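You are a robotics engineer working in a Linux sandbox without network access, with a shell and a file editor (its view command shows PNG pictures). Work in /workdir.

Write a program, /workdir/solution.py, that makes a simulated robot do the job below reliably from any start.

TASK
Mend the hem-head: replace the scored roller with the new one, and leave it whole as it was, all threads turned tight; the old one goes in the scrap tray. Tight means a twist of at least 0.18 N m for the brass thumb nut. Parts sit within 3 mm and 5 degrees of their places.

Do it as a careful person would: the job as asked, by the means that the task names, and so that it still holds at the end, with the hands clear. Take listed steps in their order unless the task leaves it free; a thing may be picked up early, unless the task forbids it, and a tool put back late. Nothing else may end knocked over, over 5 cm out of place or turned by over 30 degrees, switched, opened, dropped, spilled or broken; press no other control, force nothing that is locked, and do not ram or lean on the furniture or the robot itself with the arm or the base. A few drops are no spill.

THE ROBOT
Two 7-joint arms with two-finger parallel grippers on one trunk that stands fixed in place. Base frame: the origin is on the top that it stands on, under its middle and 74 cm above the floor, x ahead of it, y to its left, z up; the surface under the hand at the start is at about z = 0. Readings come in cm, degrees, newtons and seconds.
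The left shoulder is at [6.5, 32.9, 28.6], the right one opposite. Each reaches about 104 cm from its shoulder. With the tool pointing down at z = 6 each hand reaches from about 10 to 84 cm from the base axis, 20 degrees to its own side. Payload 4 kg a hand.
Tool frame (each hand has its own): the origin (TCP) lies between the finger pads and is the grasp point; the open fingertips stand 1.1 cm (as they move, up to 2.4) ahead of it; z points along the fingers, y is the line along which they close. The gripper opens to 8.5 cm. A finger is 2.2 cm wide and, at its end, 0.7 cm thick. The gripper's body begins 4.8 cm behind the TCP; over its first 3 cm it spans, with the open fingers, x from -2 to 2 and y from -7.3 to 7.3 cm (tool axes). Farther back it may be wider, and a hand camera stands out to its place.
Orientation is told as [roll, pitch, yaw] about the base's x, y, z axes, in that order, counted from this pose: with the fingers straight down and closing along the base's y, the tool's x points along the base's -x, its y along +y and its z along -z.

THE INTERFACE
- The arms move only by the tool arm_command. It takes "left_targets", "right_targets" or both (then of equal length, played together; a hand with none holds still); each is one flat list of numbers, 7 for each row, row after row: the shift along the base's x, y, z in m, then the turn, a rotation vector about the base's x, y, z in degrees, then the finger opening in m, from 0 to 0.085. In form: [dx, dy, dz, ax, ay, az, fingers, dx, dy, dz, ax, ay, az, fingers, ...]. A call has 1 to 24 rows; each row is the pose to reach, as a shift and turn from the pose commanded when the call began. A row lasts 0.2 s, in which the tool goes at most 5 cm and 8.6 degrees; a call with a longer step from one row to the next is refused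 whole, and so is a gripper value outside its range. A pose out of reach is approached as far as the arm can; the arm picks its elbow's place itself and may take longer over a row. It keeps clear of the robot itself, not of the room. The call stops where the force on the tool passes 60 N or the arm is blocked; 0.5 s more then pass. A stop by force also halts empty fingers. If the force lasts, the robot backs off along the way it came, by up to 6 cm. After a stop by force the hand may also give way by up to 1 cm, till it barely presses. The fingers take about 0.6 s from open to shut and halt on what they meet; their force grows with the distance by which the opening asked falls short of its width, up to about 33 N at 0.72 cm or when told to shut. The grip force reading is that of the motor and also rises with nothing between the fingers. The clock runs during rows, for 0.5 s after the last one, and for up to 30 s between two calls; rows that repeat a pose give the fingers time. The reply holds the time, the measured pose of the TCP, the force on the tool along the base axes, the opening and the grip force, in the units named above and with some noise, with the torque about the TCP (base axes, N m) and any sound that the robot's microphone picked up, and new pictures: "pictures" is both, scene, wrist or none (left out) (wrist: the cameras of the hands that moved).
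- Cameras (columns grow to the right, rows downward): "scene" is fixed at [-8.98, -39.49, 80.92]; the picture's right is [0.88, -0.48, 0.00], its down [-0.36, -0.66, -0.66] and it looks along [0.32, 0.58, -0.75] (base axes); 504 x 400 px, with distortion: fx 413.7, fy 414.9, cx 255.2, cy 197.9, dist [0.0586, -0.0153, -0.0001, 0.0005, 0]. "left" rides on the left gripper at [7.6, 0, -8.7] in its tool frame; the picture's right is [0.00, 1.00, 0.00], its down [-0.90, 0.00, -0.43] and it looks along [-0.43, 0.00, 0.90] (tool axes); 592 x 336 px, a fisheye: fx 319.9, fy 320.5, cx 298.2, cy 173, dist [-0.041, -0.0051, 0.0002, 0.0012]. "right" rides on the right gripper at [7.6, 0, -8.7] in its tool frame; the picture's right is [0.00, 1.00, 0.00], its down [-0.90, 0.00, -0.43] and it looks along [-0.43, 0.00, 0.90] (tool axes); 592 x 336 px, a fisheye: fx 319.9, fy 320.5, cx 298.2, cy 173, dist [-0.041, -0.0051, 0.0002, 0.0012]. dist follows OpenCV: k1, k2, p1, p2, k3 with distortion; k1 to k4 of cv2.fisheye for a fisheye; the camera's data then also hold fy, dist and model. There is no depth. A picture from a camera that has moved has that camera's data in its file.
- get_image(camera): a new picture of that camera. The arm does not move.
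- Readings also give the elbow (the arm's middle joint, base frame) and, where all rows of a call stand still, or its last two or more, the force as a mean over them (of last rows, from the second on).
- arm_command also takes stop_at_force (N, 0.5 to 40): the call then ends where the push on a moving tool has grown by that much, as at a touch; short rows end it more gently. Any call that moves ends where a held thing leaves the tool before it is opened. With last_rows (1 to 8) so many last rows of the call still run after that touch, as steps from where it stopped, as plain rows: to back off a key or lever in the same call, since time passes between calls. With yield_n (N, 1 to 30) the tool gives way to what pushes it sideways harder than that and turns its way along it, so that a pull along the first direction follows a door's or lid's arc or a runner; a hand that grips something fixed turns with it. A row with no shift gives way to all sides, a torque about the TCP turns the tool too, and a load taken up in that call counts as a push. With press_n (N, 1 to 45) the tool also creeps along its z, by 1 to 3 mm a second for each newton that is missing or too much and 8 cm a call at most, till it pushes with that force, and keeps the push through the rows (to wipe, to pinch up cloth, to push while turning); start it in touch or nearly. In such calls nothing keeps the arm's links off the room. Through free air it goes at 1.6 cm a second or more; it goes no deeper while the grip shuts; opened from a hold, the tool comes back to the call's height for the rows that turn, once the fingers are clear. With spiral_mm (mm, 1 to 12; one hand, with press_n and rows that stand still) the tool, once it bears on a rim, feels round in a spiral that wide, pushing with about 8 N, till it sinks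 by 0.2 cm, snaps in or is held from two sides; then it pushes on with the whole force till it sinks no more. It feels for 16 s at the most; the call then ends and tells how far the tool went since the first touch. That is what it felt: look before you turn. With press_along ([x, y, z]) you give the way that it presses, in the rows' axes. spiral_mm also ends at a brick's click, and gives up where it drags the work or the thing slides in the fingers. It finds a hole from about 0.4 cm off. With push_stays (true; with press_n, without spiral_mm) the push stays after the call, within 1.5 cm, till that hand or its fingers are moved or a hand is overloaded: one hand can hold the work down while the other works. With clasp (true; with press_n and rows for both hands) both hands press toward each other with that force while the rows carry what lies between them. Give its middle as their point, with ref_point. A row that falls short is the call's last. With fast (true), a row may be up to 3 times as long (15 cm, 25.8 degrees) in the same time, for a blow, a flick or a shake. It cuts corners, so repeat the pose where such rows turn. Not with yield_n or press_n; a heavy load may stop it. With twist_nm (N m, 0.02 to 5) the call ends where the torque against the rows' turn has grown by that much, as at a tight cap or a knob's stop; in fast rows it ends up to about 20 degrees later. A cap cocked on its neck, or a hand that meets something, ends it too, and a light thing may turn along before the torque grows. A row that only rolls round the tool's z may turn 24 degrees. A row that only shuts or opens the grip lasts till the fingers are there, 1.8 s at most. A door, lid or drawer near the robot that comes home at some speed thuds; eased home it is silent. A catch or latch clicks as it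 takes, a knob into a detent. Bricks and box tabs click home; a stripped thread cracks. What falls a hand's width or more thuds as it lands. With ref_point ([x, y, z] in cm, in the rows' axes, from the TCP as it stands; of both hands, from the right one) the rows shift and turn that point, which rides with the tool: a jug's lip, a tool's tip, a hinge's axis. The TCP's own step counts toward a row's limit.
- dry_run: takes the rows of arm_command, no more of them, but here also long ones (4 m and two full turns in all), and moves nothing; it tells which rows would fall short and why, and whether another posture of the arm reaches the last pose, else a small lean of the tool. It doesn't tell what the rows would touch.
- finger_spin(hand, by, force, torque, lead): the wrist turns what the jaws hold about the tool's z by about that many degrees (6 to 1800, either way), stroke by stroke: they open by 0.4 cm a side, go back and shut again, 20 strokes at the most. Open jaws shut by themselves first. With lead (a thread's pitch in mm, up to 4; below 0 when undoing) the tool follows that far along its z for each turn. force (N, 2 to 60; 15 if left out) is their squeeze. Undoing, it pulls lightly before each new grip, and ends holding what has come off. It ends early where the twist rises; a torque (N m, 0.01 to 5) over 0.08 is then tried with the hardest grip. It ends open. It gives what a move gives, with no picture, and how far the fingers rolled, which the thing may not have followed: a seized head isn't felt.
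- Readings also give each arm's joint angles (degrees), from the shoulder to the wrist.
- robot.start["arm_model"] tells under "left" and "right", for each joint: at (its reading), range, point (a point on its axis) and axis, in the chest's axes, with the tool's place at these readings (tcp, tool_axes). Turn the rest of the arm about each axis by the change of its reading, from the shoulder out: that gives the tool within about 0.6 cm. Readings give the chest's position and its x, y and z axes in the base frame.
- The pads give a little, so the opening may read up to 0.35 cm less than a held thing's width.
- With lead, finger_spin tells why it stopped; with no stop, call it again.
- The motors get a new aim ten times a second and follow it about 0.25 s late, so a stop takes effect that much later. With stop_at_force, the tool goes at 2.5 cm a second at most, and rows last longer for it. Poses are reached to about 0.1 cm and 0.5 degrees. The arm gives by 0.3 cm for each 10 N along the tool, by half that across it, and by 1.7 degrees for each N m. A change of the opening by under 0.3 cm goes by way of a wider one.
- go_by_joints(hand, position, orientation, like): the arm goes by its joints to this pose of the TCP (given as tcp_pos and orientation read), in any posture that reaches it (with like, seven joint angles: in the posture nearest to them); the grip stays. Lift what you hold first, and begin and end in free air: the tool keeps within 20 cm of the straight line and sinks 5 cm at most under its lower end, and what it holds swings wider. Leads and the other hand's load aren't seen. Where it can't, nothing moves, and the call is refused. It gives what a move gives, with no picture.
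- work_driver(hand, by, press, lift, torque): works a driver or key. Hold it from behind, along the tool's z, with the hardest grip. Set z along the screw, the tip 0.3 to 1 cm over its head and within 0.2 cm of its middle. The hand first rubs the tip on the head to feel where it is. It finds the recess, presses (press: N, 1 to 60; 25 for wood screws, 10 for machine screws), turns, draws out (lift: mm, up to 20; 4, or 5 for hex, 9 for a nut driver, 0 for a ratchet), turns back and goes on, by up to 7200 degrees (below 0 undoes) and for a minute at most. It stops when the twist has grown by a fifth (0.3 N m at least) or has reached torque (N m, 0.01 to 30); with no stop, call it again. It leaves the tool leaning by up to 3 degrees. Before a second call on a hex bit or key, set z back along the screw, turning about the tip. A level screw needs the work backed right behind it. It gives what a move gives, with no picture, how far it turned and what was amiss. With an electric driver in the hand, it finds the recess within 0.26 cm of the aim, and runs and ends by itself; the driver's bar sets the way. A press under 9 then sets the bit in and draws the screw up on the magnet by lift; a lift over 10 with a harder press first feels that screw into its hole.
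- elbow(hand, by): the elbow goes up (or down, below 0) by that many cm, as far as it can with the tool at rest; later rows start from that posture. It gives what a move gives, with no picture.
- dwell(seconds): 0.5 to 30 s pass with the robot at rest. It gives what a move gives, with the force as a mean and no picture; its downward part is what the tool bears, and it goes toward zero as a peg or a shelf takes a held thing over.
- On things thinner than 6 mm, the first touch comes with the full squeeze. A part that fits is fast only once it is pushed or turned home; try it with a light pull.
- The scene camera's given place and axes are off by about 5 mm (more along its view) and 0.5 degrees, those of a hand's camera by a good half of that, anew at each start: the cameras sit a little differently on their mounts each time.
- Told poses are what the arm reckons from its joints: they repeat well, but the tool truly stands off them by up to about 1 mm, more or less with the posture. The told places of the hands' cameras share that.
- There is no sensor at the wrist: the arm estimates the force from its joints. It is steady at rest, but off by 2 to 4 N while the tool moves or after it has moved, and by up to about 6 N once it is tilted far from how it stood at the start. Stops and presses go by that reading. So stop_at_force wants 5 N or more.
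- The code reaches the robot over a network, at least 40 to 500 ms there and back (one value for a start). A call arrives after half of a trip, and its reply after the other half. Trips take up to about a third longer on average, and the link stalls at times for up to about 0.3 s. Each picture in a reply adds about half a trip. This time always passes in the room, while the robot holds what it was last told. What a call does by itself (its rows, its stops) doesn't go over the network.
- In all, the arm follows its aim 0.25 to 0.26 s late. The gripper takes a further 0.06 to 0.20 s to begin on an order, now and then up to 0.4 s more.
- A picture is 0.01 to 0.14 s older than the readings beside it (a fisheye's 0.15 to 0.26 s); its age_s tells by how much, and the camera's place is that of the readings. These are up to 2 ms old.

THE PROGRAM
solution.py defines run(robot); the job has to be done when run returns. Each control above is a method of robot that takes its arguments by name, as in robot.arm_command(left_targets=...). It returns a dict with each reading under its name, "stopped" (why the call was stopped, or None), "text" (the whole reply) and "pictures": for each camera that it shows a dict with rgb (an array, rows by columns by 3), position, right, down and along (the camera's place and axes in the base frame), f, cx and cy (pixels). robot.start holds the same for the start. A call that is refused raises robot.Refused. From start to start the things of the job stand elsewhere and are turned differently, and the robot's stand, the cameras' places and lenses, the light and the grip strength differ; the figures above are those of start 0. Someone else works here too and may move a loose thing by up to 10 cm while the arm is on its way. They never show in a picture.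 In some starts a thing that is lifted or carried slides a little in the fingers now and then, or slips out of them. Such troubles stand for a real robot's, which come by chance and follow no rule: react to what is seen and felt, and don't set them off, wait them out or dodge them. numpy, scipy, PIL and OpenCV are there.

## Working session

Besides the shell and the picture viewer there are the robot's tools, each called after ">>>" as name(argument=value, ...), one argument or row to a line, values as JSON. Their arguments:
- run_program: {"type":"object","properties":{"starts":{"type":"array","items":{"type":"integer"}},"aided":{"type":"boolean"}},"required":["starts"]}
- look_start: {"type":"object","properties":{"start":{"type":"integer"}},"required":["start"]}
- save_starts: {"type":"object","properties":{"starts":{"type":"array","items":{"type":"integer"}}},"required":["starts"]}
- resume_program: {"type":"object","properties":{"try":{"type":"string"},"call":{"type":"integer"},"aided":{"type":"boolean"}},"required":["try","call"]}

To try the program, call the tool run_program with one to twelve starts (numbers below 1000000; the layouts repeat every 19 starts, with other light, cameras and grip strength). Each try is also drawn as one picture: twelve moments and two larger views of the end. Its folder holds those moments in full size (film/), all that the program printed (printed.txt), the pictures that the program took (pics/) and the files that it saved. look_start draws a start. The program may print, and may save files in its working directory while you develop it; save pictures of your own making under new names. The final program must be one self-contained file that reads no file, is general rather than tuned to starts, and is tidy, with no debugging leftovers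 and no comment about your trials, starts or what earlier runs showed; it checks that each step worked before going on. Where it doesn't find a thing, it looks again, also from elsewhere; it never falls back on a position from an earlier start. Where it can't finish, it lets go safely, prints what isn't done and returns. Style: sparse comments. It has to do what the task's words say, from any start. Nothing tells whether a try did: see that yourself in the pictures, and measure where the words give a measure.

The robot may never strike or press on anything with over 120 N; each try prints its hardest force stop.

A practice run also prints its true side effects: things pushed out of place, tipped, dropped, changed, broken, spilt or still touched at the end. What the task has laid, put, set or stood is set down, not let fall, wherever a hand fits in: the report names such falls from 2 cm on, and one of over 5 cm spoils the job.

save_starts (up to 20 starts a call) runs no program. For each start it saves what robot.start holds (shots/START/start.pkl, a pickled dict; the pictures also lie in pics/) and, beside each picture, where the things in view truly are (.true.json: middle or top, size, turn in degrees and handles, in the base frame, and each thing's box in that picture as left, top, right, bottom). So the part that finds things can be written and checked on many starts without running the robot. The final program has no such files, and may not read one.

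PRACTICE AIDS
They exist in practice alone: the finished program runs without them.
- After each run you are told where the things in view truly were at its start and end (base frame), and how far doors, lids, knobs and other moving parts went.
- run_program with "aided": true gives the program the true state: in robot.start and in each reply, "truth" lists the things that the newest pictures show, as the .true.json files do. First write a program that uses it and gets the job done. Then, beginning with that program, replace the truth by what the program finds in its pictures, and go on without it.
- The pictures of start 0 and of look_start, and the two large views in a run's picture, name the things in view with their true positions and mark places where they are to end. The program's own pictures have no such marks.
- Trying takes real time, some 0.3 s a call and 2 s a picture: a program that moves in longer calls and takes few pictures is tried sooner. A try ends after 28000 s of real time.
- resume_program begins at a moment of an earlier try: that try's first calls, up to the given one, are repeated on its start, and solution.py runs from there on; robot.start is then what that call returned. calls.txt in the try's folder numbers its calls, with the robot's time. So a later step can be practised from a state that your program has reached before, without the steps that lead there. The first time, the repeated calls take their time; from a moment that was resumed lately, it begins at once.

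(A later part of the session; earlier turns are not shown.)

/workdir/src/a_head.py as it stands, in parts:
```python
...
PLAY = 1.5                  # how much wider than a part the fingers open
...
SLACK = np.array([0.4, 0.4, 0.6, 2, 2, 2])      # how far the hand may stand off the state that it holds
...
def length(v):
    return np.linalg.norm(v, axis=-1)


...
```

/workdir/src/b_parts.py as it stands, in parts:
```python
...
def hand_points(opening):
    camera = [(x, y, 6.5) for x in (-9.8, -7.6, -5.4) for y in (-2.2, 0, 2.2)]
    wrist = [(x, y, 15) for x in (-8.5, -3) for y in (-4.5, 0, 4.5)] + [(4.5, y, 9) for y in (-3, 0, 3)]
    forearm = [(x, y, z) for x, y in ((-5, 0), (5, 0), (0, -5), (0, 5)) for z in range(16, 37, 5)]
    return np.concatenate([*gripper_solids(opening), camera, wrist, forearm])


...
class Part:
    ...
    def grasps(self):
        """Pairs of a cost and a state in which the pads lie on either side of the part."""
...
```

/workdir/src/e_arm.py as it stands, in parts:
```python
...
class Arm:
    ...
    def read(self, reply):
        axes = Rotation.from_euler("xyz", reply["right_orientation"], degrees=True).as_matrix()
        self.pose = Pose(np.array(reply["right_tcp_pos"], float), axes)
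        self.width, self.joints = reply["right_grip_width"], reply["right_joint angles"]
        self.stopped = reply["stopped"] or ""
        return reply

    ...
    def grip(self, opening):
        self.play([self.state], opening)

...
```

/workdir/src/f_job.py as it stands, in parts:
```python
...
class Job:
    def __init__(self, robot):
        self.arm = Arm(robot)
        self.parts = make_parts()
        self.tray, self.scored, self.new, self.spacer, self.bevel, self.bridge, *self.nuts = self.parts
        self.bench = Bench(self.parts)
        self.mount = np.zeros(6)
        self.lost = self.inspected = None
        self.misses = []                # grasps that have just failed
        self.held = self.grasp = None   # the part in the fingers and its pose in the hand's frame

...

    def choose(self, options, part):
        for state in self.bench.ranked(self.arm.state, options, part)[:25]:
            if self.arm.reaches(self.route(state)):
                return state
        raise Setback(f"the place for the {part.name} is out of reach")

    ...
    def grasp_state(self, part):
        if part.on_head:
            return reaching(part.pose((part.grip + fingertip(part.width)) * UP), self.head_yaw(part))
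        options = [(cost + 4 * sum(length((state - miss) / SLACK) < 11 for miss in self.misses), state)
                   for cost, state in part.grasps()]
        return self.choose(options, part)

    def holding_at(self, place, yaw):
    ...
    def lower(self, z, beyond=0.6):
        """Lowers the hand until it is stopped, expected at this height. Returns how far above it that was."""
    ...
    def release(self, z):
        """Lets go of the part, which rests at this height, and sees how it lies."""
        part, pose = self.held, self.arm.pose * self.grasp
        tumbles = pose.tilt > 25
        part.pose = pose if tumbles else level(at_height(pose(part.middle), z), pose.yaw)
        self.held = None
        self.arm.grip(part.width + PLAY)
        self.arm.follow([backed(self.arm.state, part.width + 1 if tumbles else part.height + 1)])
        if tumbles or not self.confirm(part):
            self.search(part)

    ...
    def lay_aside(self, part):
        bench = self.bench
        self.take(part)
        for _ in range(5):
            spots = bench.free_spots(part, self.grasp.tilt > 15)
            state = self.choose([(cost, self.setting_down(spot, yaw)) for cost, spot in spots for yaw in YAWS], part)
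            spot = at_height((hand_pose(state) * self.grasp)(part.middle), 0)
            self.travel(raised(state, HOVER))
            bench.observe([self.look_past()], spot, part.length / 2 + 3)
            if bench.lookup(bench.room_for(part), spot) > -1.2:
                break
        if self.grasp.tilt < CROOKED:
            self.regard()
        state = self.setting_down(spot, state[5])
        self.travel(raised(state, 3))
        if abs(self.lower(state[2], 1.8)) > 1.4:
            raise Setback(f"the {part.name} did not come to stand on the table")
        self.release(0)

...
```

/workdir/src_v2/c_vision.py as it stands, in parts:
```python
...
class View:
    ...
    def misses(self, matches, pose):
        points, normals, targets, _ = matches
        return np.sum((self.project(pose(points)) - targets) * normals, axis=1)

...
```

```bash
cd /workdir && sed -n 150,250p runs/026_start34/log.txt | grep -v "dwell\|stops so far: [0-9]*$\|every row" | sed -E "s/ +/ /g; s/'//g; s/, /,/g" | cut -c1-210; ls runs/026_start34/pics | head -80 | tr '\n' ' '
```

```text
 . 150 arm_c 325.6 [26.03,-0.49,8.6] [0.2,0.1,-154.7] F [-0.4,0.4,0.6] 0.13 w 1.49 0.0 j [71,29,17,117,-14,36,-19] 
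== search shaft nut call 150 t 325.6
 . 151 arm_c 330.0 [26.1,-0.48,19.95] [0.4,0.1,-74.5] F [-0.3,-0.5,1.0] 0.09 w 8.49 0.1 j [52,17,-8,108,3,55,44] 
 . 154 arm_c 335.0 [26.07,-0.44,19.92] [-0.1,-0.1,-159.8] F [-0.4,-0.1,0.8] 0.02 w 8.49 0.0 j [64,17,8,108,-3,55,-35] 
 . 157 arm_c 340.0 [26.04,-0.41,19.95] [-0.1,-0.3,115.2] F [-0.4,-0.7,1.7] -0.06 w 8.49 0.1 j [78,18,26,108,-9,56,-113] 
 fallen 159 shaft nut 0.49 [8.34 6.95 0.9 ] T 180 err [-0.06 0.05 0. ] true [8.4,6.9,0.9] tilt 180 yaw 157.0
 . 160 arm_c 352.6 [8.38,6.92,17.93] [-0.2,-0.1,114.8] F [-0.2,-0.3,1.0] 0.06 w 8.49 0.0 j [103,21,22,107,-10,53,-142] 
 . 163 arm_c 357.5 [8.37,6.93,17.96] [0.1,-0.1,-160.0] F [0.7,-0.5,0.6] 0.04 w 8.49 0.0 j [87,21,1,106,0,53,-66] 
 . 166 arm_c 362.5 [8.37,6.97,17.97] [0.0,0.1,-75.1] F [0.4,-0.6,0.6] 0.09 w 8.49 0.0 j [73,22,-18,106,8,53,10] 
 fallen 168 shaft nut 0.69 [8.42 6.93 0.9 ] T 180 err [0.02 0.03 0. ] true [8.4,6.9,0.9] tilt 180 yaw 157.0
== lay_aside shaft nut call 168 t 363.8
 choose [ 9.05 6.93 2.94 -0.11 30. -179.79] (array([2.69]),array([2.5]))
 . 170 arm_c 373.2 [11.1,6.94,8.17] [-2.3,-28.9,-175.3] F [0.0,-1.0,0.9] 0.01 w 4.5 0.0 j [61,40,-4,106,-30,53,-37] 
 . 171 arm_c 374.4 [11.17,6.88,6.63] [0.0,-30.0,-179.6] F [0.2,-0.5,0.6] 0.16 w 4.5 0.1 j [60,42,-3,106,-32,52,-39] 
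 . 172 arm_c {stop_at_force: 8} 377.1 [9.01,6.94,2.96] [0.0,-30.0,-179.6] F [-0.7,-0.4,1.4] 0.11 w 4.5 0.1 j [62,46,-5,108,-34,45,-37] 
 confirm 174 0.59 [8.29 6.99 1.8 ] [180. 0. 0.2] err [-0.11 0.09 0. ] true [8.4,6.9,0.9] tilt 180 yaw 157.0
 . 175 arm_c 380.4 [9.05,6.93,2.98] [-0.1,-29.9,-179.6] F [-0.4,-0.5,1.2] 0.18 w 2.94 35.7 j [62,46,-5,108,-34,45,-37] 
 choose [ 26.59 -9.32 1.79 -55.92 -46.92 -230. ] (array([3.54]),array([2.06]))
 . 177 arm_c 386.6 [22.88,-5.84,6.91] [20.4,50.4,150.6] F [-2.4,-1.1,1.1] 0.5 w 2.94 36.3 j [102,56,25,101,15,68,-130] 
 . 178 arm_c 388.8 [26.58,-9.31,7.81] [0.1,72.9,130.1] F [-2.2,-1.8,0.6] 0.63 w 2.94 36.1 j [102,66,21,101,28,76,-155] 
 . 181 arm_c 391.8 [26.57,-9.31,4.82] [0.3,73.0,130.2] F [-2.3,-0.5,1.4] 0.73 w 2.94 35.7 j [102,70,21,99,27,74,-156] 
 . 182 arm_c {stop_at_force: 6} 393.8 [26.58,-9.35,3.39] [0.1,72.0,130.0] F [-2.4,0.3,2.6] 0.57 w 2.94 36.6 j [101,71,20,99,26,72,-156] STOP
 . 183 arm_c {stop_at_force: 6} 394.9 [26.6,-9.35,3.46] [-0.8,72.5,129.2] F [-2.5,-0.9,1.6] 0.6 w 2.94 35.7 j [102,71,21,98,26,72,-157] STOP
 lower gap 1.67
== recover call 183 t 394.9
== lay_aside shaft nut call 183 t 394.9
 . dry 184 right hand would fall short: row 13,14,15,16,17 (row 13: joint 6,7 at its end (1 is at the shoulder); short by 0.7 cm and 91.0 degrees; another posture of the arm reaches the last pose)
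 . dry 185 right hand would fall short: row 14 (row 14: joint 4 at its end (1 is at the shoulder); short by 0.1 cm and 307.0 degrees; another posture of the arm reaches the last pose)
 . dry 186 right hand would fall short: row 14 (row 14: joint 4 at its end (1 is at the shoulder); short by 0.2 cm and 303.0 degrees; another posture of the arm reaches the last pose)
 . dry 187 right hand would fall short: row 14 (row 14: joint 4 at its end (1 is at the shoulder); short by 0.3 cm and 308.0 degrees; another posture of the arm reaches the last pose)
 . dry 188 right hand would fall short: row 14 (row 14: joint 4 at its end (1 is at the shoulder); short by 0.4 cm and 304.0 degrees; another posture of the arm reaches the last pose)
 . dry 189 right hand would fall short: row 14 (row 14: joint 4 at its end (1 is at the shoulder); short by 0.2 cm and 304.0 degrees; another posture of the arm reaches the last pose)
 . dry 190 right hand would fall short: row 14 (row 14: joint 4 at its end (1 is at the shoulder); short by 0.3 cm and 309.0 degrees; another posture of the arm reaches the last pose)
 . dry 191 right hand would fall short: row 13,14,15 (row 13: joint 4 at its end (1 is at the shoulder); short by 0.3 cm and 289.0 degrees; another posture of the arm reaches the last pose)
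 . dry 192 right hand would fall short: row 13,14,15,16 (row 13: joint 4 at its end (1 is at the shoulder); short by 3.1 cm and 289.0 degrees; another posture of the arm reaches the last pose)
 . dry 193 right hand would fall short: row 13,14,15,16,17 (row 13: joint 4 at its end (1 is at the shoulder); short by 0.4 cm and 264.0 degrees; another posture of the arm reaches the last pose)
 . dry 194 right hand would fall short: row 14 (row 14: joint 4 at its end (1 is at the shoulder); short by 0.3 cm and 312.0 degrees; another posture of the arm reaches the last pose)
 . dry 195 right hand would fall short: row 16 (row 16: joint 4 at its end (1 is at the shoulder); short by 4.1 cm and 314.0 degrees; another posture of the arm reaches the last pose)
 . dry 196 right hand would fall short: row 16 (row 16: joint 4 at its end (1 is at the shoulder); short by 4.1 cm and 320.0 degrees; another posture of the arm reaches the last pose)
 . dry 197 right hand would fall short: row 16 (row 16: joint 4 at its end (1 is at the shoulder); short by 4.1 cm and 320.0 degrees; another posture of the arm reaches the last pose)
 choose [ 26.59 -9.32 1.79 -55.92 -46.92 -230. ] (array([3.54]),array([2.06]))
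 . 199 arm_c 401.5 [26.55,-9.28,7.89] [0.1,72.9,130.0] F [-1.9,-2.4,0.4] 0.61 w 2.94 36.1 j [101,65,20,101,28,76,-156] 
 . 202 arm_c 404.5 [26.57,-9.32,4.81] [0.0,73.1,130.0] F [-2.7,-2.2,1.0] 0.89 w 2.94 36.1 j [101,69,19,99,28,74,-157] 
 . 203 arm_c {stop_at_force: 6} 406.5 [26.59,-9.38,3.41] [0.1,72.3,129.9] F [-2.4,-0.5,2.1] 0.66 w 2.94 36.0 j [100,71,19,98,27,73,-157] STOP
 . 204 arm_c {stop_at_force: 6} 407.8 [26.61,-9.35,3.37] [-0.7,72.1,129.3] F [-1.4,0.0,2.1] 0.48 w 2.94 36.1 j [101,71,19,99,27,72,-158] STOP
 lower gap 1.58
== recover call 204 t 407.8
== lay_aside shaft nut call 204 t 407.8
 . dry 205 right hand would fall short: row 13,14,15,16,17 (row 13: joint 6,7 at its end (1 is at the shoulder); short by 0.9 cm and 91.0 degrees; another posture of the arm reaches the last pose)
 . dry 206 right hand would fall short: row 14 (row 14: joint 4 at its end (1 is at the shoulder); short by 0.1 cm and 307.0 degrees; another posture of the arm reaches the last pose)
 . dry 207 right hand would fall short: row 14 (row 14: joint 4 at its end (1 is at the shoulder); short by 0.2 cm and 303.0 degrees; another posture of the arm reaches the last pose)
 . dry 208 right hand would fall short: row 14 (row 14: joint 4 at its end (1 is at the shoulder); short by 0.3 cm and 308.0 degrees; another posture of the arm reaches the last pose)
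 . dry 209 right hand would fall short: row 14 (row 14: joint 4 at its end (1 is at the shoulder); short by 0.4 cm and 304.0 degrees; another posture of the arm reaches the last pose)
 . dry 210 right hand would fall short: row 14 (row 14: joint 4 at its end (1 is at the shoulder); short by 0.2 cm and 304.0 degrees; another posture of the arm reaches the last pose)
 . dry 211 right hand would fall short: row 14 (row 14: joint 4 at its end (1 is at the shoulder); short by 0.3 cm and 310.0 degrees; another posture of the arm reaches the last pose)
 . dry 212 right hand would fall short: row 13,14,15 (row 13: joint 4 at its end (1 is at the shoulder); short by 0.3 cm and 290.0 degrees; another posture of the arm reaches the last pose)
 . dry 213 right hand would fall short: row 13,14,15,16 (row 13: joint 4 at its end (1 is at the shoulder); short by 3.1 cm and 290.0 degrees; another posture of the arm reaches the last pose)
 . dry 214 right hand would fall short: row 13,14,15,16,17 (row 13: joint 4 at its end (1 is at the shoulder); short by 0.4 cm and 267.0 degrees; another posture of the arm reaches the last pose)
 . dry 215 right hand would fall short: row 14 (row 14: joint 4 at its end (1 is at the shoulder); short by 0.3 cm and 312.0 degrees; another posture of the arm reaches the last pose)
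 choose [ 29.41 -9.68 1.79 55.92 46.92 -50. ] (array([3.81]),array([3.2]))
 . 217 arm_c 417.0 [27.58,-9.42,7.51] [20.2,10.7,-166.1] F [-0.8,-0.3,0.5] 0.28 w 2.94 36.1 j [64,32,-5,123,35,42,-85] 
 . 218 arm_c 421.9 [28.77,-9.62,7.3] [-28.4,26.4,-100.5] F [2.3,-1.5,0.2] 0.14 w 2.94 35.8 j [-28,65,-68,122,34,39,30] 
 . 219 arm_c 425.6 [29.42,-9.69,7.74] [-0.3,73.0,-50.4] F [1.3,-2.2,0.3] -0.19 w 2.94 36.0 j [-42,105,-82,106,34,64,85] 
 . 220 elbow {by: 20} 428.3 [29.43,-9.69,7.71] [-0.4,73.0,-50.5] F [2.0,-2.3,-0.4] 0.04 w 2.94 35.7 j [-31,79,-49,107,-8,55,130] 
 . 223 arm_c 431.3 [29.39,-9.68,4.67] [-0.5,73.1,-50.6] F [1.1,-2.3,-0.1] 0.05 w 2.94 35.2 j [-31,82,-48,105,-6,54,131] 
 . 224 elbow {by: 20} 433.7 [29.41,-9.68,4.72] [-0.3,73.0,-50.4] F [0.2,-2.3,0.5] -0.17 w 2.94 35.7 j [-7,68,-11,106,-43,70,168] 
 . 225 arm_c {stop_at_force: 6} 436.1 [29.44,-9.62,2.58] [-0.7,72.7,-50.8] F [0.6,-2.1,1.0] -0.21 w 2.94 35.8 j [-14,73,-21,104,-35,63,161] STOP
 . 226 arm_c {stop_at_force: 6} 437.5 [29.47,-9.65,2.55] [-0.4,72.5,-50.4] F [1.1,-2.4,2.2] -0.08 w 2.94 36.0 j [-15,74,-23,104,-33,62,159] STOP
 lower gap 0.76
 . 227 arm_c 438.7 [29.48,-9.66,2.59] [0.0,72.8,-50.0] F [1.1,-2.4,3.6] -0.13 w 4.5 0.1 j [-15,74,-23,104,-33,62,159] 
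 . 228 arm_c 439.6 [31.89,-12.63,3.7] [-0.1,72.8,-50.1] F [1.3,-2.1,0.6] -0.01 w 4.5 0.1 j [-18,72,-22,100,-30,68,157] 
== search shaft nut call 228 t 439.6
 . 229 arm_c 444.7 [28.1,-7.92,9.05] [0.1,0.1,-75.2] F [0.6,0.4,1.8] -0.04 w 8.49 0.1 j [63,25,20,126,-15,32,72] 
 . 230 arm_c 446.1 [28.05,-7.98,20.03] [0.0,0.0,-75.2] F [0.0,-0.4,1.2] 0.09 w 8.49 0.0 j [68,11,23,116,-6,53,63] 
 . 233 arm_c 451.0 [28.11,-7.98,19.98] [0.0,0.0,-160.2] F [-0.1,-0.4,0.1] 0.01 w 8.49 0.0 j [81,13,39,117,-10,54,-17] 
 . 234 elbow {by: 20} 452.1 [28.11,-7.98,19.98] [0.0,0.0,-160.1] F [-0.1,-0.2,0.1] 0.02 w 8.49 0.1 j [81,13,39,117,-10,54,-17] 
 . 237 arm_c 457.1 [28.12,-7.97,20.02] [-0.1,0.1,115.1] F [-0.5,-1.3,-0.1] -0.02 w 8.49 0.0 j [95,16,57,117,-16,55,-94] 
 . 238 elbow {by: 20} 458.6 [28.09,-7.96,20.01] [-0.1,0.1,115.2] F [-0.7,-1.4,0.5] 0.05 w 8.49 0.0 j [86,13,45,117,-11,54,-100] 
 fallen 240 shaft nut 0.67 [27.71 -8.09 1.5 ] T 90 err [0.01 0.01 0. ] true [27.7,-8.1,1.5] tilt 90 yaw 42.0
 . 241 arm_c 466.6 [27.67,-8.05,12.03] [-0.1,0.1,115.2] F [0.1,-1.9,0.7] 0.13 w 8.49 0.1 j [79,22,39,125,-22,40,-90] 
 . 242 elbow {by: 20} 468.1 [27.7,-8.07,11.98] [-0.1,0.1,115.2] F [0.1,-2.0,0.9] 0.22 w 8.49 0.0 j [68,21,25,124,-14,38,-99] 
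 . 245 arm_c 473.1 [27.75,-8.12,11.99] [0.0,-0.3,-160.0] F [-0.5,-0.7,1.9] -0.01 w 8.49 0.1 j [50,20,2,123,-1,37,-27] 
000_left.json 000_left.png 000_right.json 000_right.png 000_scene.json 000_scene.png 006_right.json 006_right.png 010_right.json 010_right.png 013_right.json 013_right.png 017_right.json 017_right.png 021_right.json 021_right.png 024_right.json 024_right.png 028_right.json 028_right.png 032_right.json 032_right.png 036_right.json 036_right.png 040_right.json 040_right.png 045_right.json 045_right.png 114_right.json 114_right.png 116_right.json 116_right.png 124_right.json 124_right.png 128_right.json 128_right.png 190_right.json 190_right.png 194_right.json 194_right.png 197_right.json 197_right.png 201_right.json 201_right.png 204_right.json 204_right.png 207_right.json 207_right.png 214_right.json 214_right.png 220_right.json 220_right.png 242_right.json 242_right.png 264_right.json 264_right.png 275_right.json 275_right.png 279_right.json 279_right.png 283_right.json 283_right.png 288_right.json 288_right.png 291_right.json 291_right.png 294_right.json 294_right.png 298_right.json 298_right.png 305_right.json 305_right.png 307_right.json 307_right.png 314_right.json 314_right.png 319_right.json 319_right.png 325_right.json 325_right.png 
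```

```bash
cd /workdir && for f in runs/02[1-6]*/log.txt; do grep -B1 "lower gap" $f | grep -v '^--' | paste - - | sed -E "s/ +/ /g; s/'//g; s/, /,/g" | awk -v f=$f '{ if (match($0,/\] \[[-0-9.]+,[-0-9.]+,[-0-9.]+\]/)) { s=substr($0,RSTART+3,RLENGTH-4); split(s,a,","); if (a[2]>55||a[2]<-30) print f, $7, s, $NF } }'; done | cut -c6-120 | head -40
```

```text
021_start20/log.txt [44.61,-18.32,2.49] -0.1,71.9,130.0 0.70
022_start25/log.txt [33.85,-34.07,2.52] 0.2,-40.0,-80.1 -0.03
024_start10/log.txt [44.86,-15.61,2.54] 0.0,72.5,130.0 -0.40
024_start10/log.txt [46.71,-27.98,2.52] -0.2,-39.8,-124.9 -0.04
024_start10/log.txt [44.63,-15.3,2.58] -0.6,72.7,129.4 0.77
024_start10/log.txt [45.16,-15.96,1.92] 0.0,67.0,130.0 -0.07
024_start14/log.txt [37.11,-33.65,2.53] 0.5,72.3,85.5 0.74
024_start14/log.txt [31.9,-23.08,2.1] 0.2,67.1,-5.1 0.30
024_start6/log.txt [20.74,-3.33,2.47] -0.7,72.1,129.2 0.54
024_start6/log.txt [45.09,-36.89,1.98] -0.2,69.1,129.9 0.07
024_start6/log.txt [21.09,-3.98,1.88] 0.0,68.5,130.0 -0.04
026_start34/log.txt [26.6,-9.35,3.46] -0.8,72.5,129.2 1.67
026_start34/log.txt [26.61,-9.35,3.37] -0.7,72.1,129.3 1.58
026_start34/log.txt [29.47,-9.65,2.55] -0.4,72.5,-50.4 0.76
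026_start48/log.txt [37.89,-19.59,2.54] -0.1,-39.8,-154.9 -0.01
```

```bash
cd /workdir && cp -r src src_v3 && python3 - <<'E'
import re
def sub(f,*pairs):
    s=open(f).read()
    for a,b in pairs:
        assert s.count(a)==1,(f,a,s.count(a))
        s=s.replace(a,b)
    open(f,'w').write(s)
sub('src/a_head.py',
('''    wrist = [(x, y, 15) for x in (-8.5, -3) for y in (-4.5, 0, 4.5)] + [(4.5, y, 9) for y in (-3, 0, 3)]
''','''    back = [(x, y, z) for x, z in ((4.5, 9), (6.3, 12)) for y in (-3, 0, 3)]
    wrist = [(x, y, 15) for x in (-8.5, -3) for y in (-4.5, 0, 4.5)]
'''),
('camera, wrist, forearm])','camera, back, wrist, forearm])'))
sub('src/f_job.py',
('# grasps that have just failed','# states of the hand that have just failed'),
('''    def choose(self, options, part):
''','''    def choose(self, options, part):
        options = [(cost + 4 * sum(length((state - miss) / SLACK) < 11 for miss in self.misses), state)
                   for cost, state in options]
'''),
('''        options = [(cost + 4 * sum(length((state - miss) / SLACK) < 11 for miss in self.misses), state)
                   for cost, state in part.grasps()]
        return self.choose(options, part)
''','''        return self.choose(part.grasps(), part)
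'''),
('''        if abs(self.lower(state[2], 1.8)) > 1.4:
''','''        if abs(self.lower(state[2], 1.8)) > 1.4:
            self.misses.append(state)
'''),
('''        self.held = None
        self.arm.grip(part.width + PLAY)
''','''        self.held = None
        self.misses.clear()
        self.arm.grip(part.width + PLAY)
'''))
E
dev/build.sh final
```

```text
1363 solution.pyTraceback (most recent call last):
  File "<stdin>", line 8, in <module>
  File "<stdin>", line 5, in sub
AssertionError: ('src/a_head.py', '    wrist = [(x, y, 15) for x in (-8.5, -3) for y in (-4.5, 0, 4.5)] + [(4.5, y, 9) for y in (-3, 0, 3)]\n', 0)
```

>>> run_program(
  starts=[100,101,102,103,104,105,106,107,108,109,110,111],
)

```text
start 100: the program ran to its end; ended at 1156 s after 582 calls; force stops 0; side effects: none; picture: runs/027_start100/film.png
truly, at the start (base frame, cm): new roller middle [10.7, -1.6, 1.0], turned -69.0 degrees; bevelled pre-hem roller middle [19.0, 16.0, 9.0], turned -90.0 degrees; blue bearing bridge middle [19.0, 19.6, 10.6], turned -90.0 degrees; brass thumb nut middle [19.0, 16.0, 12.1], turned -90.0 degrees; brass thumb nut middle [19.0, 23.2, 12.1], turned -90.0 degrees; scored roller middle [19.0, 16.0, 5.9], turned -90.0 degrees; scrap tray top [11.0, -16.0, 0.4], turned -90.0 degrees; leaflet middle [50.6, 11.0, 13.3], turned -87.0 degrees; scrap tray middle [11.0, -16.0, 1.4], turned -90.0 degrees
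truly, at the end (base frame, cm): new roller middle [19.0, 16.0, 5.9], turned -83.0 degrees; bevelled pre-hem roller middle [19.0, 16.0, 9.0], turned -101.0 degrees; blue bearing bridge middle [19.0, 19.7, 10.6], turned -90.0 degrees; brass thumb nut middle [19.0, 16.0, 12.1], turned -132.0 degrees; brass thumb nut middle [19.0, 23.2, 12.1], turned -131.0 degrees; scored roller middle [10.9, -16.1, 1.4], turned -156.0 degrees; scrap tray top [11.0, -16.0, 0.4], turned -90.0 degrees; leaflet middle [50.6, 11.0, 13.3], turned -87.0 degrees; scrap tray middle [11.0, -16.0, 1.4], turned -90.0 degrees
Trying again: the part left the fingers.
Trying again: the part left the fingers.
Trying again: the fingers do not get round the bevelled roller.

start 101: the program ran to its end; ended at 1061 s after 584 calls; force stops 0; side effects: none; picture: runs/027_start101/film.png
truly, at the start (base frame, cm): new roller middle [28.2, 1.8, 1.0], turned -43.0 degrees; bevelled pre-hem roller middle [19.0, 16.0, 9.0], turned -90.0 degrees; blue bearing bridge middle [19.0, 19.6, 10.6], turned -90.0 degrees; brass thumb nut middle [19.0, 16.0, 12.1], turned -90.0 degrees; brass thumb nut middle [19.0, 23.2, 12.1], turned -90.0 degrees; scored roller middle [19.0, 16.0, 5.9], turned -90.0 degrees; scrap tray top [11.0, -16.0, 0.4], turned -90.0 degrees; leaflet middle [44.3, 6.4, 13.3], turned -87.0 degrees; scrap tray middle [11.0, -16.0, 1.4], turned -90.0 degrees
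truly, at the end (base frame, cm): new roller middle [18.9, 16.0, 5.9], turned 166.0 degrees; bevelled pre-hem roller middle [19.0, 16.0, 9.0], turned -76.0 degrees; blue bearing bridge middle [19.0, 19.6, 10.6], turned 90.0 degrees; brass thumb nut middle [19.0, 16.0, 12.1], turned -127.0 degrees; brass thumb nut middle [19.0, 23.2, 12.1], turned -136.0 degrees; scored roller middle [11.1, -15.8, 1.4], turned -79.0 degrees; scrap tray top [11.0, -16.0, 0.4], turned -90.0 degrees; leaflet middle [45.5, 6.6, 13.3], turned -87.0 degrees; scrap tray middle [11.0, -16.0, 1.4], turned -90.0 degrees
Trying again: the part left the fingers.
Trying again: the fingers do not get round the bridge.
Trying again: the bridge is not where it should be.

start 102: the program ran to its end; ended at 1160 s after 525 calls; force stops 0; side effects: none; picture: runs/027_start102/film.png
truly, at the start (base frame, cm): new roller middle [26.1, -3.0, 1.0], turned -168.0 degrees; bevelled pre-hem roller middle [19.0, 16.0, 9.0], turned -90.0 degrees; blue bearing bridge middle [19.0, 19.6, 10.6], turned -90.0 degrees; brass thumb nut middle [19.0, 16.0, 12.1], turned -90.0 degrees; brass thumb nut middle [19.0, 23.2, 12.1], turned -90.0 degrees; scored roller middle [19.0, 16.0, 5.9], turned -90.0 degrees; scrap tray top [11.0, -16.0, 0.4], turned -90.0 degrees; leaflet middle [45.7, 15.0, 13.3], turned -94.0 degrees; scrap tray middle [11.0, -16.0, 1.4], turned -90.0 degrees
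truly, at the end (base frame, cm): new roller middle [19.0, 16.0, 5.9], turned 179.0 degrees; bevelled pre-hem roller middle [19.0, 16.0, 9.0], turned -110.0 degrees; blue bearing bridge middle [19.0, 19.7, 10.6], turned -90.0 degrees; brass thumb nut middle [19.0, 16.0, 12.1], turned -106.0 degrees; brass thumb nut middle [19.0, 23.2, 12.1], turned -131.0 degrees; scored roller middle [11.0, -15.8, 1.4], turned -80.0 degrees; scrap tray top [11.0, -16.0, 0.4], turned -90.0 degrees; leaflet middle [45.7, 15.0, 13.3], turned -94.0 degrees; scrap tray middle [11.0, -16.0, 1.4], turned -90.0 degrees
Trying again: the spacer does not come off.
Trying again: the part left the fingers.

start 103: the program ran to its end; ended at 946 s after 472 calls; force stops 0; side effects: none; picture: runs/027_start103/film.png
truly, at the start (base frame, cm): new roller middle [26.5, 2.3, 1.0], turned 51.0 degrees; bevelled pre-hem roller middle [19.0, 16.0, 9.0], turned -90.0 degrees; blue bearing bridge middle [19.0, 19.6, 10.6], turned -90.0 degrees; brass thumb nut middle [19.0, 16.0, 12.1], turned -90.0 degrees; brass thumb nut middle [19.0, 23.2, 12.1], turned -90.0 degrees; scored roller middle [19.0, 16.0, 5.9], turned -90.0 degrees; scrap tray top [11.0, -16.0, 0.4], turned -90.0 degrees; leaflet middle [45.9, 17.8, 13.3], turned -100.0 degrees
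truly, at the end (base frame, cm): new roller middle [19.0, 16.0, 5.9], turned -98.0 degrees; bevelled pre-hem roller middle [19.0, 16.0, 9.0], turned -96.0 degrees; blue bearing bridge middle [19.0, 19.6, 10.6], turned -90.0 degrees; brass thumb nut middle [19.0, 16.0, 12.1], turned -123.0 degrees; brass thumb nut middle [19.0, 23.2, 12.1], turned -135.0 degrees; scored roller middle [11.1, -15.8, 1.4], turned -87.0 degrees; scrap tray top [11.0, -16.0, 0.4], turned -90.0 degrees; scrap tray middle [11.0, -16.0, 1.4], turned -90.0 degrees; leaflet middle [45.9, 17.8, 13.3], turned -100.0 degrees

start 104: the program ran to its end; ended at 1048 s after 473 calls; force stops 0; side effects: none; picture: runs/027_start104/film.png
truly, at the start (base frame, cm): new roller middle [19.1, 1.3, 1.0], turned 78.0 degrees; bevelled pre-hem roller middle [19.0, 16.0, 9.0], turned -90.0 degrees; blue bearing bridge middle [19.0, 19.6, 10.6], turned -90.0 degrees; brass thumb nut middle [19.0, 16.0, 12.1], turned -90.0 degrees; brass thumb nut middle [19.0, 23.2, 12.1], turned -90.0 degrees; scored roller middle [19.0, 16.0, 5.9], turned -90.0 degrees; scrap tray top [11.0, -16.0, 0.4], turned -90.0 degrees; leaflet middle [42.3, 25.7, 13.3], turned -96.0 degrees
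truly, at the end (base frame, cm): new roller middle [19.0, 16.0, 5.9], turned 78.0 degrees; bevelled pre-hem roller middle [19.0, 16.0, 9.0], turned -95.0 degrees; blue bearing bridge middle [19.0, 19.6, 10.6], turned -90.0 degrees; brass thumb nut middle [19.0, 16.0, 12.1], turned -133.0 degrees; brass thumb nut middle [19.0, 23.2, 12.1], turned -153.0 degrees; scored roller middle [11.0, -15.8, 1.4], turned -84.0 degrees; scrap tray top [11.0, -16.0, 0.4], turned -90.0 degrees; scrap tray middle [11.0, -16.0, 1.4], turned -90.0 degrees; leaflet middle [42.3, 25.7, 13.3], turned -96.0 degrees

start 105: the program ran to its end; ended at 940 s after 486 calls; force stops 0; side effects: none; picture: runs/027_start105/film.png
truly, at the start (base frame, cm): new roller middle [31.2, 19.8, 1.0], turned -107.0 degrees; bevelled pre-hem roller middle [19.0, 16.0, 9.0], turned -90.0 degrees; blue bearing bridge middle [19.0, 19.6, 10.6], turned -90.0 degrees; brass thumb nut middle [19.0, 16.0, 12.1], turned -90.0 degrees; brass thumb nut middle [19.0, 23.2, 12.1], turned -90.0 degrees; scored roller middle [19.0, 16.0, 5.9], turned -90.0 degrees; scrap tray top [11.0, -16.0, 0.4], turned -90.0 degrees; leaflet middle [48.0, 22.8, 13.3], turned -91.0 degrees; scrap tray middle [11.0, -16.0, 1.4], turned -90.0 degrees
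truly, at the end (base frame, cm): new roller middle [19.0, 16.0, 5.9], turned 103.0 degrees; bevelled pre-hem roller middle [19.0, 16.0, 9.0], turned -80.0 degrees; blue bearing bridge middle [19.0, 19.6, 10.6], turned -90.0 degrees; brass thumb nut middle [19.0, 16.0, 12.1], turned -121.0 degrees; brass thumb nut middle [19.0, 23.2, 12.1], turned -128.0 degrees; scored roller middle [11.0, -16.1, 1.4], turned -79.0 degrees; scrap tray top [11.0, -16.0, 0.4], turned -90.0 degrees; scrap tray middle [11.0, -16.0, 1.4], turned -90.0 degrees; leaflet middle [48.0, 22.8, 13.3], turned -91.0 degrees
Trying again: the shaft nut left the fingers.

start 106: the program ran to its end; ended at 957 s after 477 calls; force stops 0; side effects: none; picture: runs/027_start106/film.png
truly, at the start (base frame, cm): new roller middle [28.5, 16.0, 1.0], turned -180.0 degrees; bronze spacer middle [19.0, 6.0, 7.5], turned -90.0 degrees; bevelled pre-hem roller middle [19.0, 6.0, 9.0], turned -90.0 degrees; blue bearing bridge middle [19.0, 9.6, 10.6], turned -90.0 degrees; brass thumb nut middle [19.0, 6.0, 12.1], turned -90.0 degrees; brass thumb nut middle [19.0, 13.2, 12.1], turned -90.0 degrees; scored roller middle [19.0, 6.0, 5.9], turned -90.0 degrees; scrap tray top [21.3, -15.7, 0.4], turned -7.0 degrees; leaflet middle [46.5, 11.5, 13.3], turned -96.0 degrees; scrap tray middle [21.3, -15.7, 1.4], turned -7.0 degrees
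truly, at the end (base frame, cm): new roller middle [19.0, 6.0, 5.9], turned -179.0 degrees; bronze spacer middle [19.0, 6.0, 7.5], turned -94.0 degrees; bevelled pre-hem roller middle [19.0, 6.0, 9.0], turned -95.0 degrees; blue bearing bridge middle [19.0, 9.6, 10.6], turned -90.0 degrees; brass thumb nut middle [19.0, 6.0, 12.1], turned -147.0 degrees; brass thumb nut middle [19.0, 13.2, 12.1], turned -134.0 degrees; scored roller middle [21.4, -15.7, 1.4], turned -5.0 degrees; scrap tray top [21.3, -15.7, 0.4], turned -7.0 degrees; scrap tray middle [21.3, -15.7, 1.4], turned -7.0 degrees; leaflet middle [46.5, 11.5, 13.3], turned -96.0 degrees

start 107: the program ran to its end; ended at 1120 s after 497 calls; force stops 0; side effects: none; picture: runs/027_start107/film.png
truly, at the start (base frame, cm): new roller middle [15.4, 6.2, 1.0], turned -122.0 degrees; bevelled pre-hem roller middle [19.0, 16.0, 9.0], turned -90.0 degrees; blue bearing bridge middle [19.0, 19.6, 10.6], turned -90.0 degrees; brass thumb nut middle [19.0, 16.0, 12.1], turned -90.0 degrees; brass thumb nut middle [19.0, 23.2, 12.1], turned -90.0 degrees; scored roller middle [19.0, 16.0, 5.9], turned -90.0 degrees; scrap tray top [20.2, -11.7, 0.4], turned -116.0 degrees; leaflet middle [51.6, 16.2, 13.3], turned -89.0 degrees; scrap tray middle [20.2, -11.7, 1.4], turned -116.0 degrees
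truly, at the end (base frame, cm): new roller middle [19.0, 16.0, 5.9], turned -124.0 degrees; bevelled pre-hem roller middle [19.0, 16.0, 9.0], turned -80.0 degrees; blue bearing bridge middle [19.0, 19.6, 10.6], turned -90.0 degrees; brass thumb nut middle [19.0, 16.0, 12.1], turned -133.0 degrees; brass thumb nut middle [19.0, 23.2, 12.1], turned -134.0 degrees; scored roller middle [20.3, -11.6, 1.4], turned -110.0 degrees; scrap tray top [20.2, -11.7, 0.4], turned -116.0 degrees; scrap tray middle [20.2, -11.7, 1.4], turned -116.0 degrees; leaflet middle [51.6, 16.2, 13.3], turned -89.0 degrees
Trying again: the part left the fingers.

start 108: the program ran to its end; ended at 845 s after 474 calls; force stops 0; side effects: none; picture: runs/027_start108/film.png
truly, at the start (base frame, cm): new roller middle [29.9, 17.4, 1.0], turned 58.0 degrees; bevelled pre-hem roller middle [19.0, 21.0, 9.0], turned -90.0 degrees; blue bearing bridge middle [19.0, 24.6, 10.6], turned -90.0 degrees; brass thumb nut middle [19.0, 21.0, 12.1], turned -90.0 degrees; brass thumb nut middle [19.0, 28.2, 12.1], turned -90.0 degrees; scored roller middle [19.0, 21.0, 5.9], turned -90.0 degrees; scrap tray top [23.2, 1.3, 0.4], turned 143.0 degrees; leaflet middle [48.7, 31.1, 13.3], turned -79.0 degrees; scrap tray middle [23.2, 1.3, 1.4], turned 143.0 degrees
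truly, at the end (base frame, cm): new roller middle [19.0, 21.0, 5.9], turned 58.0 degrees; bevelled pre-hem roller middle [19.0, 21.0, 9.0], turned -95.0 degrees; blue bearing bridge middle [19.0, 24.6, 10.6], turned -90.0 degrees; brass thumb nut middle [19.0, 21.0, 12.1], turned -103.0 degrees; brass thumb nut middle [19.0, 28.2, 12.1], turned -133.0 degrees; scored roller middle [23.2, 1.4, 1.4], turned -95.0 degrees; scrap tray top [23.2, 1.3, 0.4], turned 143.0 degrees; scrap tray middle [23.2, 1.3, 1.4], turned 143.0 degrees

start 109: the program ran to its end; ended at 943 s after 513 calls; force stops 0; side effects: none; picture: runs/027_start109/film.png
truly, at the start (base frame, cm): new roller middle [6.4, 18.7, 1.0], turned -22.0 degrees; bevelled pre-hem roller middle [19.0, 16.0, 9.0], turned -90.0 degrees; blue bearing bridge middle [19.0, 19.6, 10.6], turned -90.0 degrees; brass thumb nut middle [19.0, 16.0, 12.1], turned -90.0 degrees; brass thumb nut middle [19.0, 23.2, 12.1], turned -90.0 degrees; scored roller middle [19.0, 16.0, 5.9], turned -90.0 degrees; scrap tray top [21.2, -11.6, 0.4], turned 153.0 degrees; leaflet middle [43.4, 22.4, 13.3], turned -90.0 degrees; scrap tray middle [21.2, -11.6, 1.4], turned 153.0 degrees
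truly, at the end (base frame, cm): new roller middle [19.0, 16.0, 5.9], turned -22.0 degrees; bevelled pre-hem roller middle [19.0, 16.0, 9.0], turned -95.0 degrees; blue bearing bridge middle [19.1, 19.7, 10.6], turned -90.0 degrees; brass thumb nut middle [19.0, 16.0, 12.1], turned -153.0 degrees; brass thumb nut middle [19.0, 23.2, 12.1], turned -127.0 degrees; scored roller middle [21.3, -11.4, 1.4], turned -95.0 degrees; scrap tray top [21.2, -11.6, 0.4], turned 153.0 degrees; scrap tray middle [21.2, -11.6, 1.4], turned 153.0 degrees; leaflet middle [43.4, 22.4, 13.3], turned -90.0 degrees

start 110: the program ran to its end; ended at 1079 s after 530 calls; force stops 0; side effects: none; picture: runs/027_start110/film.png
truly, at the start (base frame, cm): new roller middle [32.8, 5.3, 1.0], turned -79.0 degrees; bevelled pre-hem roller middle [19.0, 16.0, 9.0], turned -90.0 degrees; blue bearing bridge middle [19.0, 19.6, 10.6], turned -90.0 degrees; brass thumb nut middle [19.0, 16.0, 12.1], turned -90.0 degrees; brass thumb nut middle [19.0, 23.2, 12.1], turned -90.0 degrees; scored roller middle [19.0, 16.0, 5.9], turned -90.0 degrees; scrap tray top [11.0, -16.0, 0.4], turned -90.0 degrees; leaflet middle [49.3, 13.1, 13.3], turned -89.0 degrees; scrap tray middle [11.0, -16.0, 1.4], turned -90.0 degrees
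truly, at the end (base frame, cm): new roller middle [19.0, 16.0, 5.9], turned 131.0 degrees; bevelled pre-hem roller middle [19.0, 16.0, 9.0], turned -80.0 degrees; blue bearing bridge middle [19.0, 19.7, 10.6], turned -90.0 degrees; brass thumb nut middle [19.0, 16.0, 12.1], turned -133.0 degrees; brass thumb nut middle [19.0, 23.2, 12.1], turned -131.0 degrees; scored roller middle [11.0, -16.0, 1.4], turned -80.0 degrees; scrap tray top [11.0, -16.0, 0.4], turned -90.0 degrees; leaflet middle [49.3, 13.1, 13.3], turned -89.0 degrees; scrap tray middle [11.0, -16.0, 1.4], turned -90.0 degrees
Trying again: the part left the fingers.

start 111: the program ran to its end; ended at 1019 s after 501 calls; force stops 0; side effects: none; picture: runs/027_start111/film.png
truly, at the start (base frame, cm): new roller middle [20.3, -4.1, 1.0], turned -143.0 degrees; bevelled pre-hem roller middle [19.0, 16.0, 9.0], turned -90.0 degrees; blue bearing bridge middle [19.0, 19.6, 10.6], turned -90.0 degrees; brass thumb nut middle [19.0, 16.0, 12.1], turned -90.0 degrees; brass thumb nut middle [19.0, 23.2, 12.1], turned -90.0 degrees; scored roller middle [19.0, 16.0, 5.9], turned -90.0 degrees; scrap tray top [11.0, -16.0, 0.4], turned -90.0 degrees; leaflet middle [41.7, 11.5, 13.3], turned -100.0 degrees
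truly, at the end (base frame, cm): new roller middle [19.0, 16.0, 5.9], turned -158.0 degrees; bevelled pre-hem roller middle [19.0, 16.0, 9.0], turned -96.0 degrees; blue bearing bridge middle [19.0, 19.6, 10.6], turned -90.0 degrees; brass thumb nut middle [19.0, 16.0, 12.1], turned -135.0 degrees; brass thumb nut middle [19.0, 23.2, 12.1], turned -177.0 degrees; scored roller middle [11.0, -16.1, 1.4], turned -156.0 degrees; scrap tray top [11.0, -16.0, 0.4], turned -90.0 degrees; leaflet middle [41.7, 11.5, 13.3], turned -100.0 degrees; scrap tray middle [11.0, -16.0, 1.4], turned -90.0 degrees
```

View /workdir/runs/027_start101/film.png

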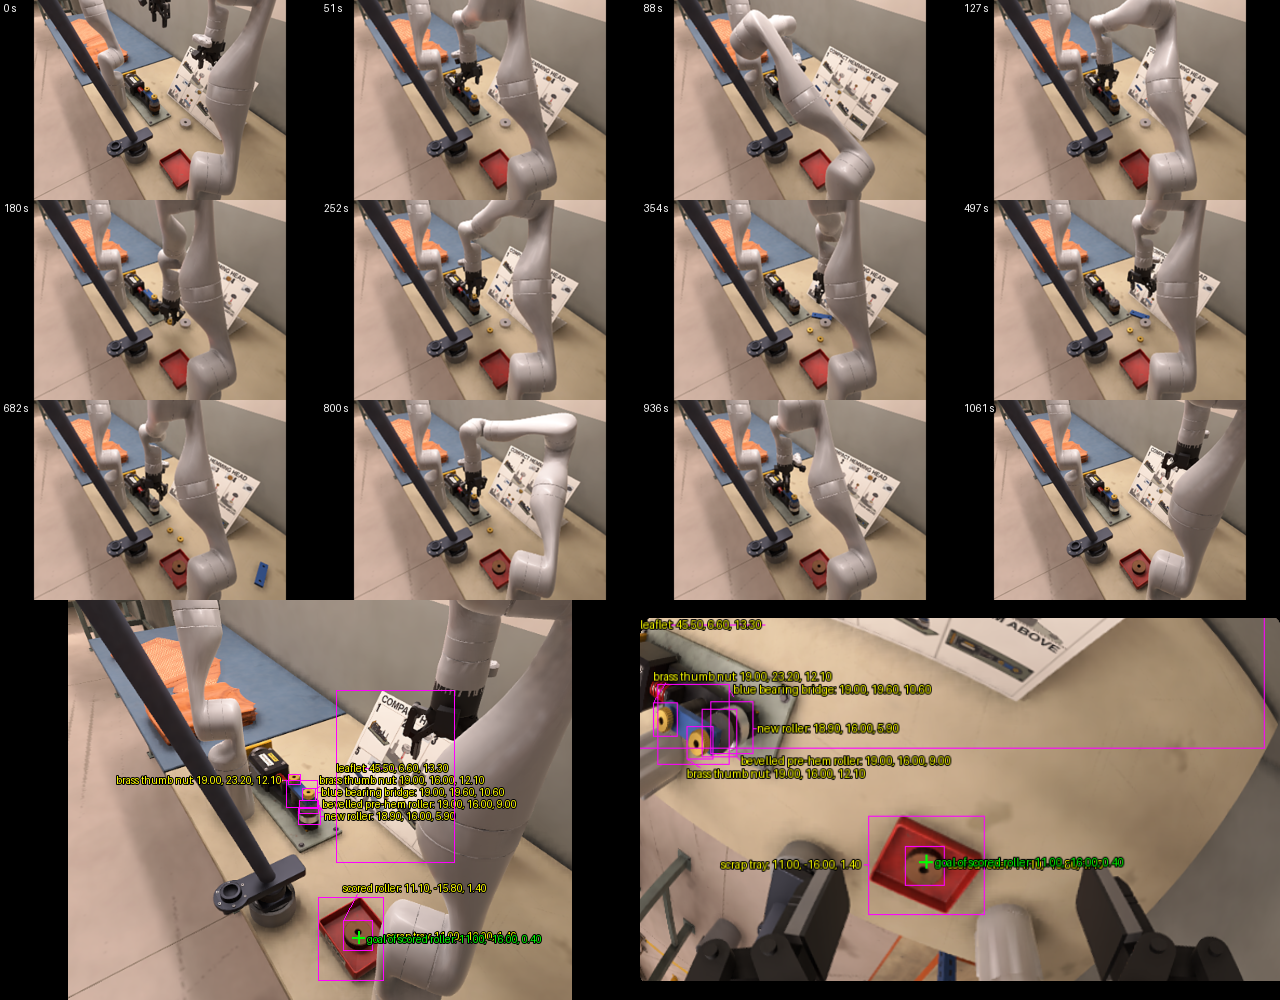

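```bash
cd /workdir && grep -l "def hand_points" src/*.py; diff -r src src_v3 && echo same; head -5 runs/027_start101/calls.txt | cut -c1-300; grep -n -i "left the\|leaves\|thud\|slip" runs/027_start10[012]/calls.txt | cut -c1-300 | head -20; cat runs/027_start101/printed.txt | cut -c1-300
```

```text
src/b_parts.py
same
1 2.4 s arm_command
2 17.3 s go_by_joints
3 18.9 s arm_command
4 19.9 s dwell
5 20.0 s get_image
Trying again: the part left the fingers.
Trying again: the fingers do not get round the bridge.
Trying again: the bridge is not where it should be.
```

```bash
cd /workdir && python3 - <<'E'
def sub(f,*pairs):
    s=open(f).read()
    for a,b in pairs:
        assert s.count(a)==1,(f,a,s.count(a))
        s=s.replace(a,b)
    open(f,'w').write(s)
sub('src/b_parts.py',
('''    wrist = [(x, y, 15) for x in (-8.5, -3) for y in (-4.5, 0, 4.5)] + [(4.5, y, 9) for y in (-3, 0, 3)]
''','''    back = [(x, y, z) for x, z in ((4.5, 9), (6.3, 12)) for y in (-3, 0, 3)]
    wrist = [(x, y, 15) for x in (-8.5, -3) for y in (-4.5, 0, 4.5)]
'''),
('camera, wrist, forearm])','camera, back, wrist, forearm])'))
sub('src/f_job.py',
('# grasps that have just failed','# states of the hand that have just failed'),
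('''    def choose(self, options, part):
''','''    def choose(self, options, part):
        options = [(cost + 4 * sum(length((state - miss) / SLACK) < 11 for miss in self.misses), state)
                   for cost, state in options]
'''),
('''        options = [(cost + 4 * sum(length((state - miss) / SLACK) < 11 for miss in self.misses), state)
                   for cost, state in part.grasps()]
        return self.choose(options, part)
''','''        return self.choose(part.grasps(), part)
'''),
('''        if abs(self.lower(state[2], 1.8)) > 1.4:
''','''        if abs(self.lower(state[2], 1.8)) > 1.4:
            self.misses.append(state)
'''),
('''        self.held = None
        self.arm.grip(part.width + PLAY)
''','''        self.held = None
        self.misses.clear()
        self.arm.grip(part.width + PLAY)
'''))
E
dev/build.sh; cat src/z_dev.py | head -120
```

```text
1436 solution.py


# ================= DEV ONLY
import pickle as _pk, traceback as _tb, time as _time
_LOG = open('log.txt', 'w')
_EV = []
np.set_printoptions(precision=2, suppress=True, linewidth=200)
def _log(*a): print(*a, file=_LOG, flush=True)
_NAMES = {'scrap tray': 'scrap tray', 'scored roller': 'scored roller', 'new roller': 'new roller', 'spacer': 'bronze spacer', 'bevelled roller': 'bevelled pre-hem roller', 'bridge': 'blue bearing bridge', 'shaft nut': 'brass thumb nut', 'post nut': 'brass thumb nut'}
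class _Robot:
    def __init__(s, r): s.r = r; s.start = r.start; s.Refused = r.Refused; s.n = 0; s.t = 0; s.truth = []; s.last = r.start
    def __getattr__(s, name):
        def f(**kw):
            s.n += 1
            o = getattr(s.r, name)(**kw)
            s.t = o.get('time_s', s.t)
            if name == 'get_image': s.truth = o.get('truth', []); s.pic = s.n
            elif name == 'dry_run': _log('      . dry', s.n, o['text'][:200].replace('\n', ' | '))
            else:
                s.last = o
                extra = [l[:170] for l in o['text'].split('\n') if not l.startswith(('left_', 'chest', 'right_', 'time_s', 'mean force', 'right joints allow', 'head pan', 'left joints allow')) and 'changed by as much' not in l and name != 'elbow']
                opts = {k: v for k, v in kw.items() if 'targets' not in k and k != 'hand'}
                _log('      .', s.n, name[:5], opts or '', s.t, o['right_tcp_pos'], o['right_orientation'], 'F', o['right_ft_force'], o['right_wrist_torque'][2], 'w', o['right_grip_width'], o['right_grip_force'], 'j', np.round(o['right_joint angles' if s.n > 2 else 'left_joint angles']).astype(int).tolist(), 'STOP' if o['stopped'] else '')
                if extra: _log('    !', s.n, ' | '.join(extra))
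            return o
        return f
def _truth(part, pose):
    c = pose(part.height / 2 * UP)
    ts = [t for t in _R.truth if t['name'] == _NAMES[part.name] and 'centre' in t]
    if not ts: return ''
    t = min(ts, key=lambda t: length(c - t['centre']))
    return f"err {c - t['centre']} true {t['centre']} tilt {t['tilt']} yaw {t['yaw']}"
def _desc(p): return f"{p.place} {Rotation.from_matrix(p.axes).as_euler('xyz', degrees=True).round(1)}"
def _wrap(cls, name, after=None, before=None):
    g = getattr(cls, name)
    def f(s, *a, **k):
        if before: before(s, name, *a)
        r = g(s, *a, **k)
        if after: after(s, r, *a)
        return r
    setattr(cls, name, f)
def _snap(job):
    return dict(mount=job.mount, held=job.held and job.held.name, grasp=job.grasp and (job.grasp.place, job.grasp.axes), state=job.arm.state, opening=job.arm.opening, width=job.arm.width, hand=(job.arm.pose.place, job.arm.pose.axes),
                poses={p.name: p.pose and (p.pose.place.copy(), p.pose.axes) for p in job.parts}, homes={p.name: p.home and (p.home.place.copy(), p.home.axes) for p in job.parts}, head=job.bench.head and (job.bench.head.place, job.bench.head.axes), tint=job.bench.table_tint, bare=np.packbits(job.bench.bare), leaflet=job.bench.leaflet.astype(np.float16))
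def _step(s, name, *a):
    _log('==', name, *[p.name for p in a if isinstance(p, Part)], 'call', _R.n, 't', _R.t)
    _EV.append(('step', _R.n, name, _snap(s)))
for _n in ('survey', 'lay_aside', 'scrap', 'refit', 'recover', 'search', 'retire', 'drag', 'fasten', 'review'):
    if hasattr(Job, _n): _wrap(Job, _n, before=_step)
_wrap(Job, 'look', lambda s, r: _EV.append(('look', _R.n, _R.truth, _snap(s))))
_wrap(Job, 'survey', lambda s, r: _log('  head', _desc(s.bench.head), 'mount', s.mount))
_wrap(Job, 'regard', lambda s, r, *a: s.held and _log('  regard', _R.pic, round(max(_Q), 2), _desc(s.grasp), _truth(s.held, s.arm.pose * s.grasp)))
_wrap(Job, 'confirm', lambda s, r, p: _log('  confirm', _R.pic, round(_Q[-1], 2), _desc(p.pose), _truth(p, p.pose)))
_wrap(Job, 'seated', lambda s, r, p: _log('  tight', _R.pic, r, _desc(p.pose), _truth(p, p.pose)))
_wrap(Job, 'lower', lambda s, r, *a: _log('  lower gap %.2f' % r))
_wrap(Bench, 'find', lambda s, r, v, part, *a: _log('  find', _R.pic, part.name, round(r[0], 2), *((_desc(r[1]), _truth(part, r[1])) if r[1] else ())))
_wrap(Bench, 'find_fallen', lambda s, r, v, part, *a: _log('  fallen', _R.pic, part.name, round(r[0], 2), r[1](part.middle), 'T', round(r[1].tilt), _truth(part, r[1])))
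_wrap(Job, 'choose', lambda s, r, o, p: _log('  choose' if length(r[3:5]) > 1 or abs(r[5] - EASY_YAW) > 80 else '  . choose', r, s.bench.clearances([r], p.width + PLAY, p)))
_Q = []; _fit = fit
def fit(*a, **k):
    r = _fit(*a, **k); _Q.append(r[0]); return r
_wrap(Job, 'regard', before=lambda *a: _Q.clear())
_run = run
def run(robot):
    global _R
    _R = _Robot(robot)
    try: _run(_R)
    except Exception: _log(_tb.format_exc()); print(_tb.format_exc()[-400:])
    finally:
        _pk.dump(_EV, open('events.pkl', 'wb')); print('calls', _R.n, 't', _R.t, 'cpu', round(_time.process_time()))
```

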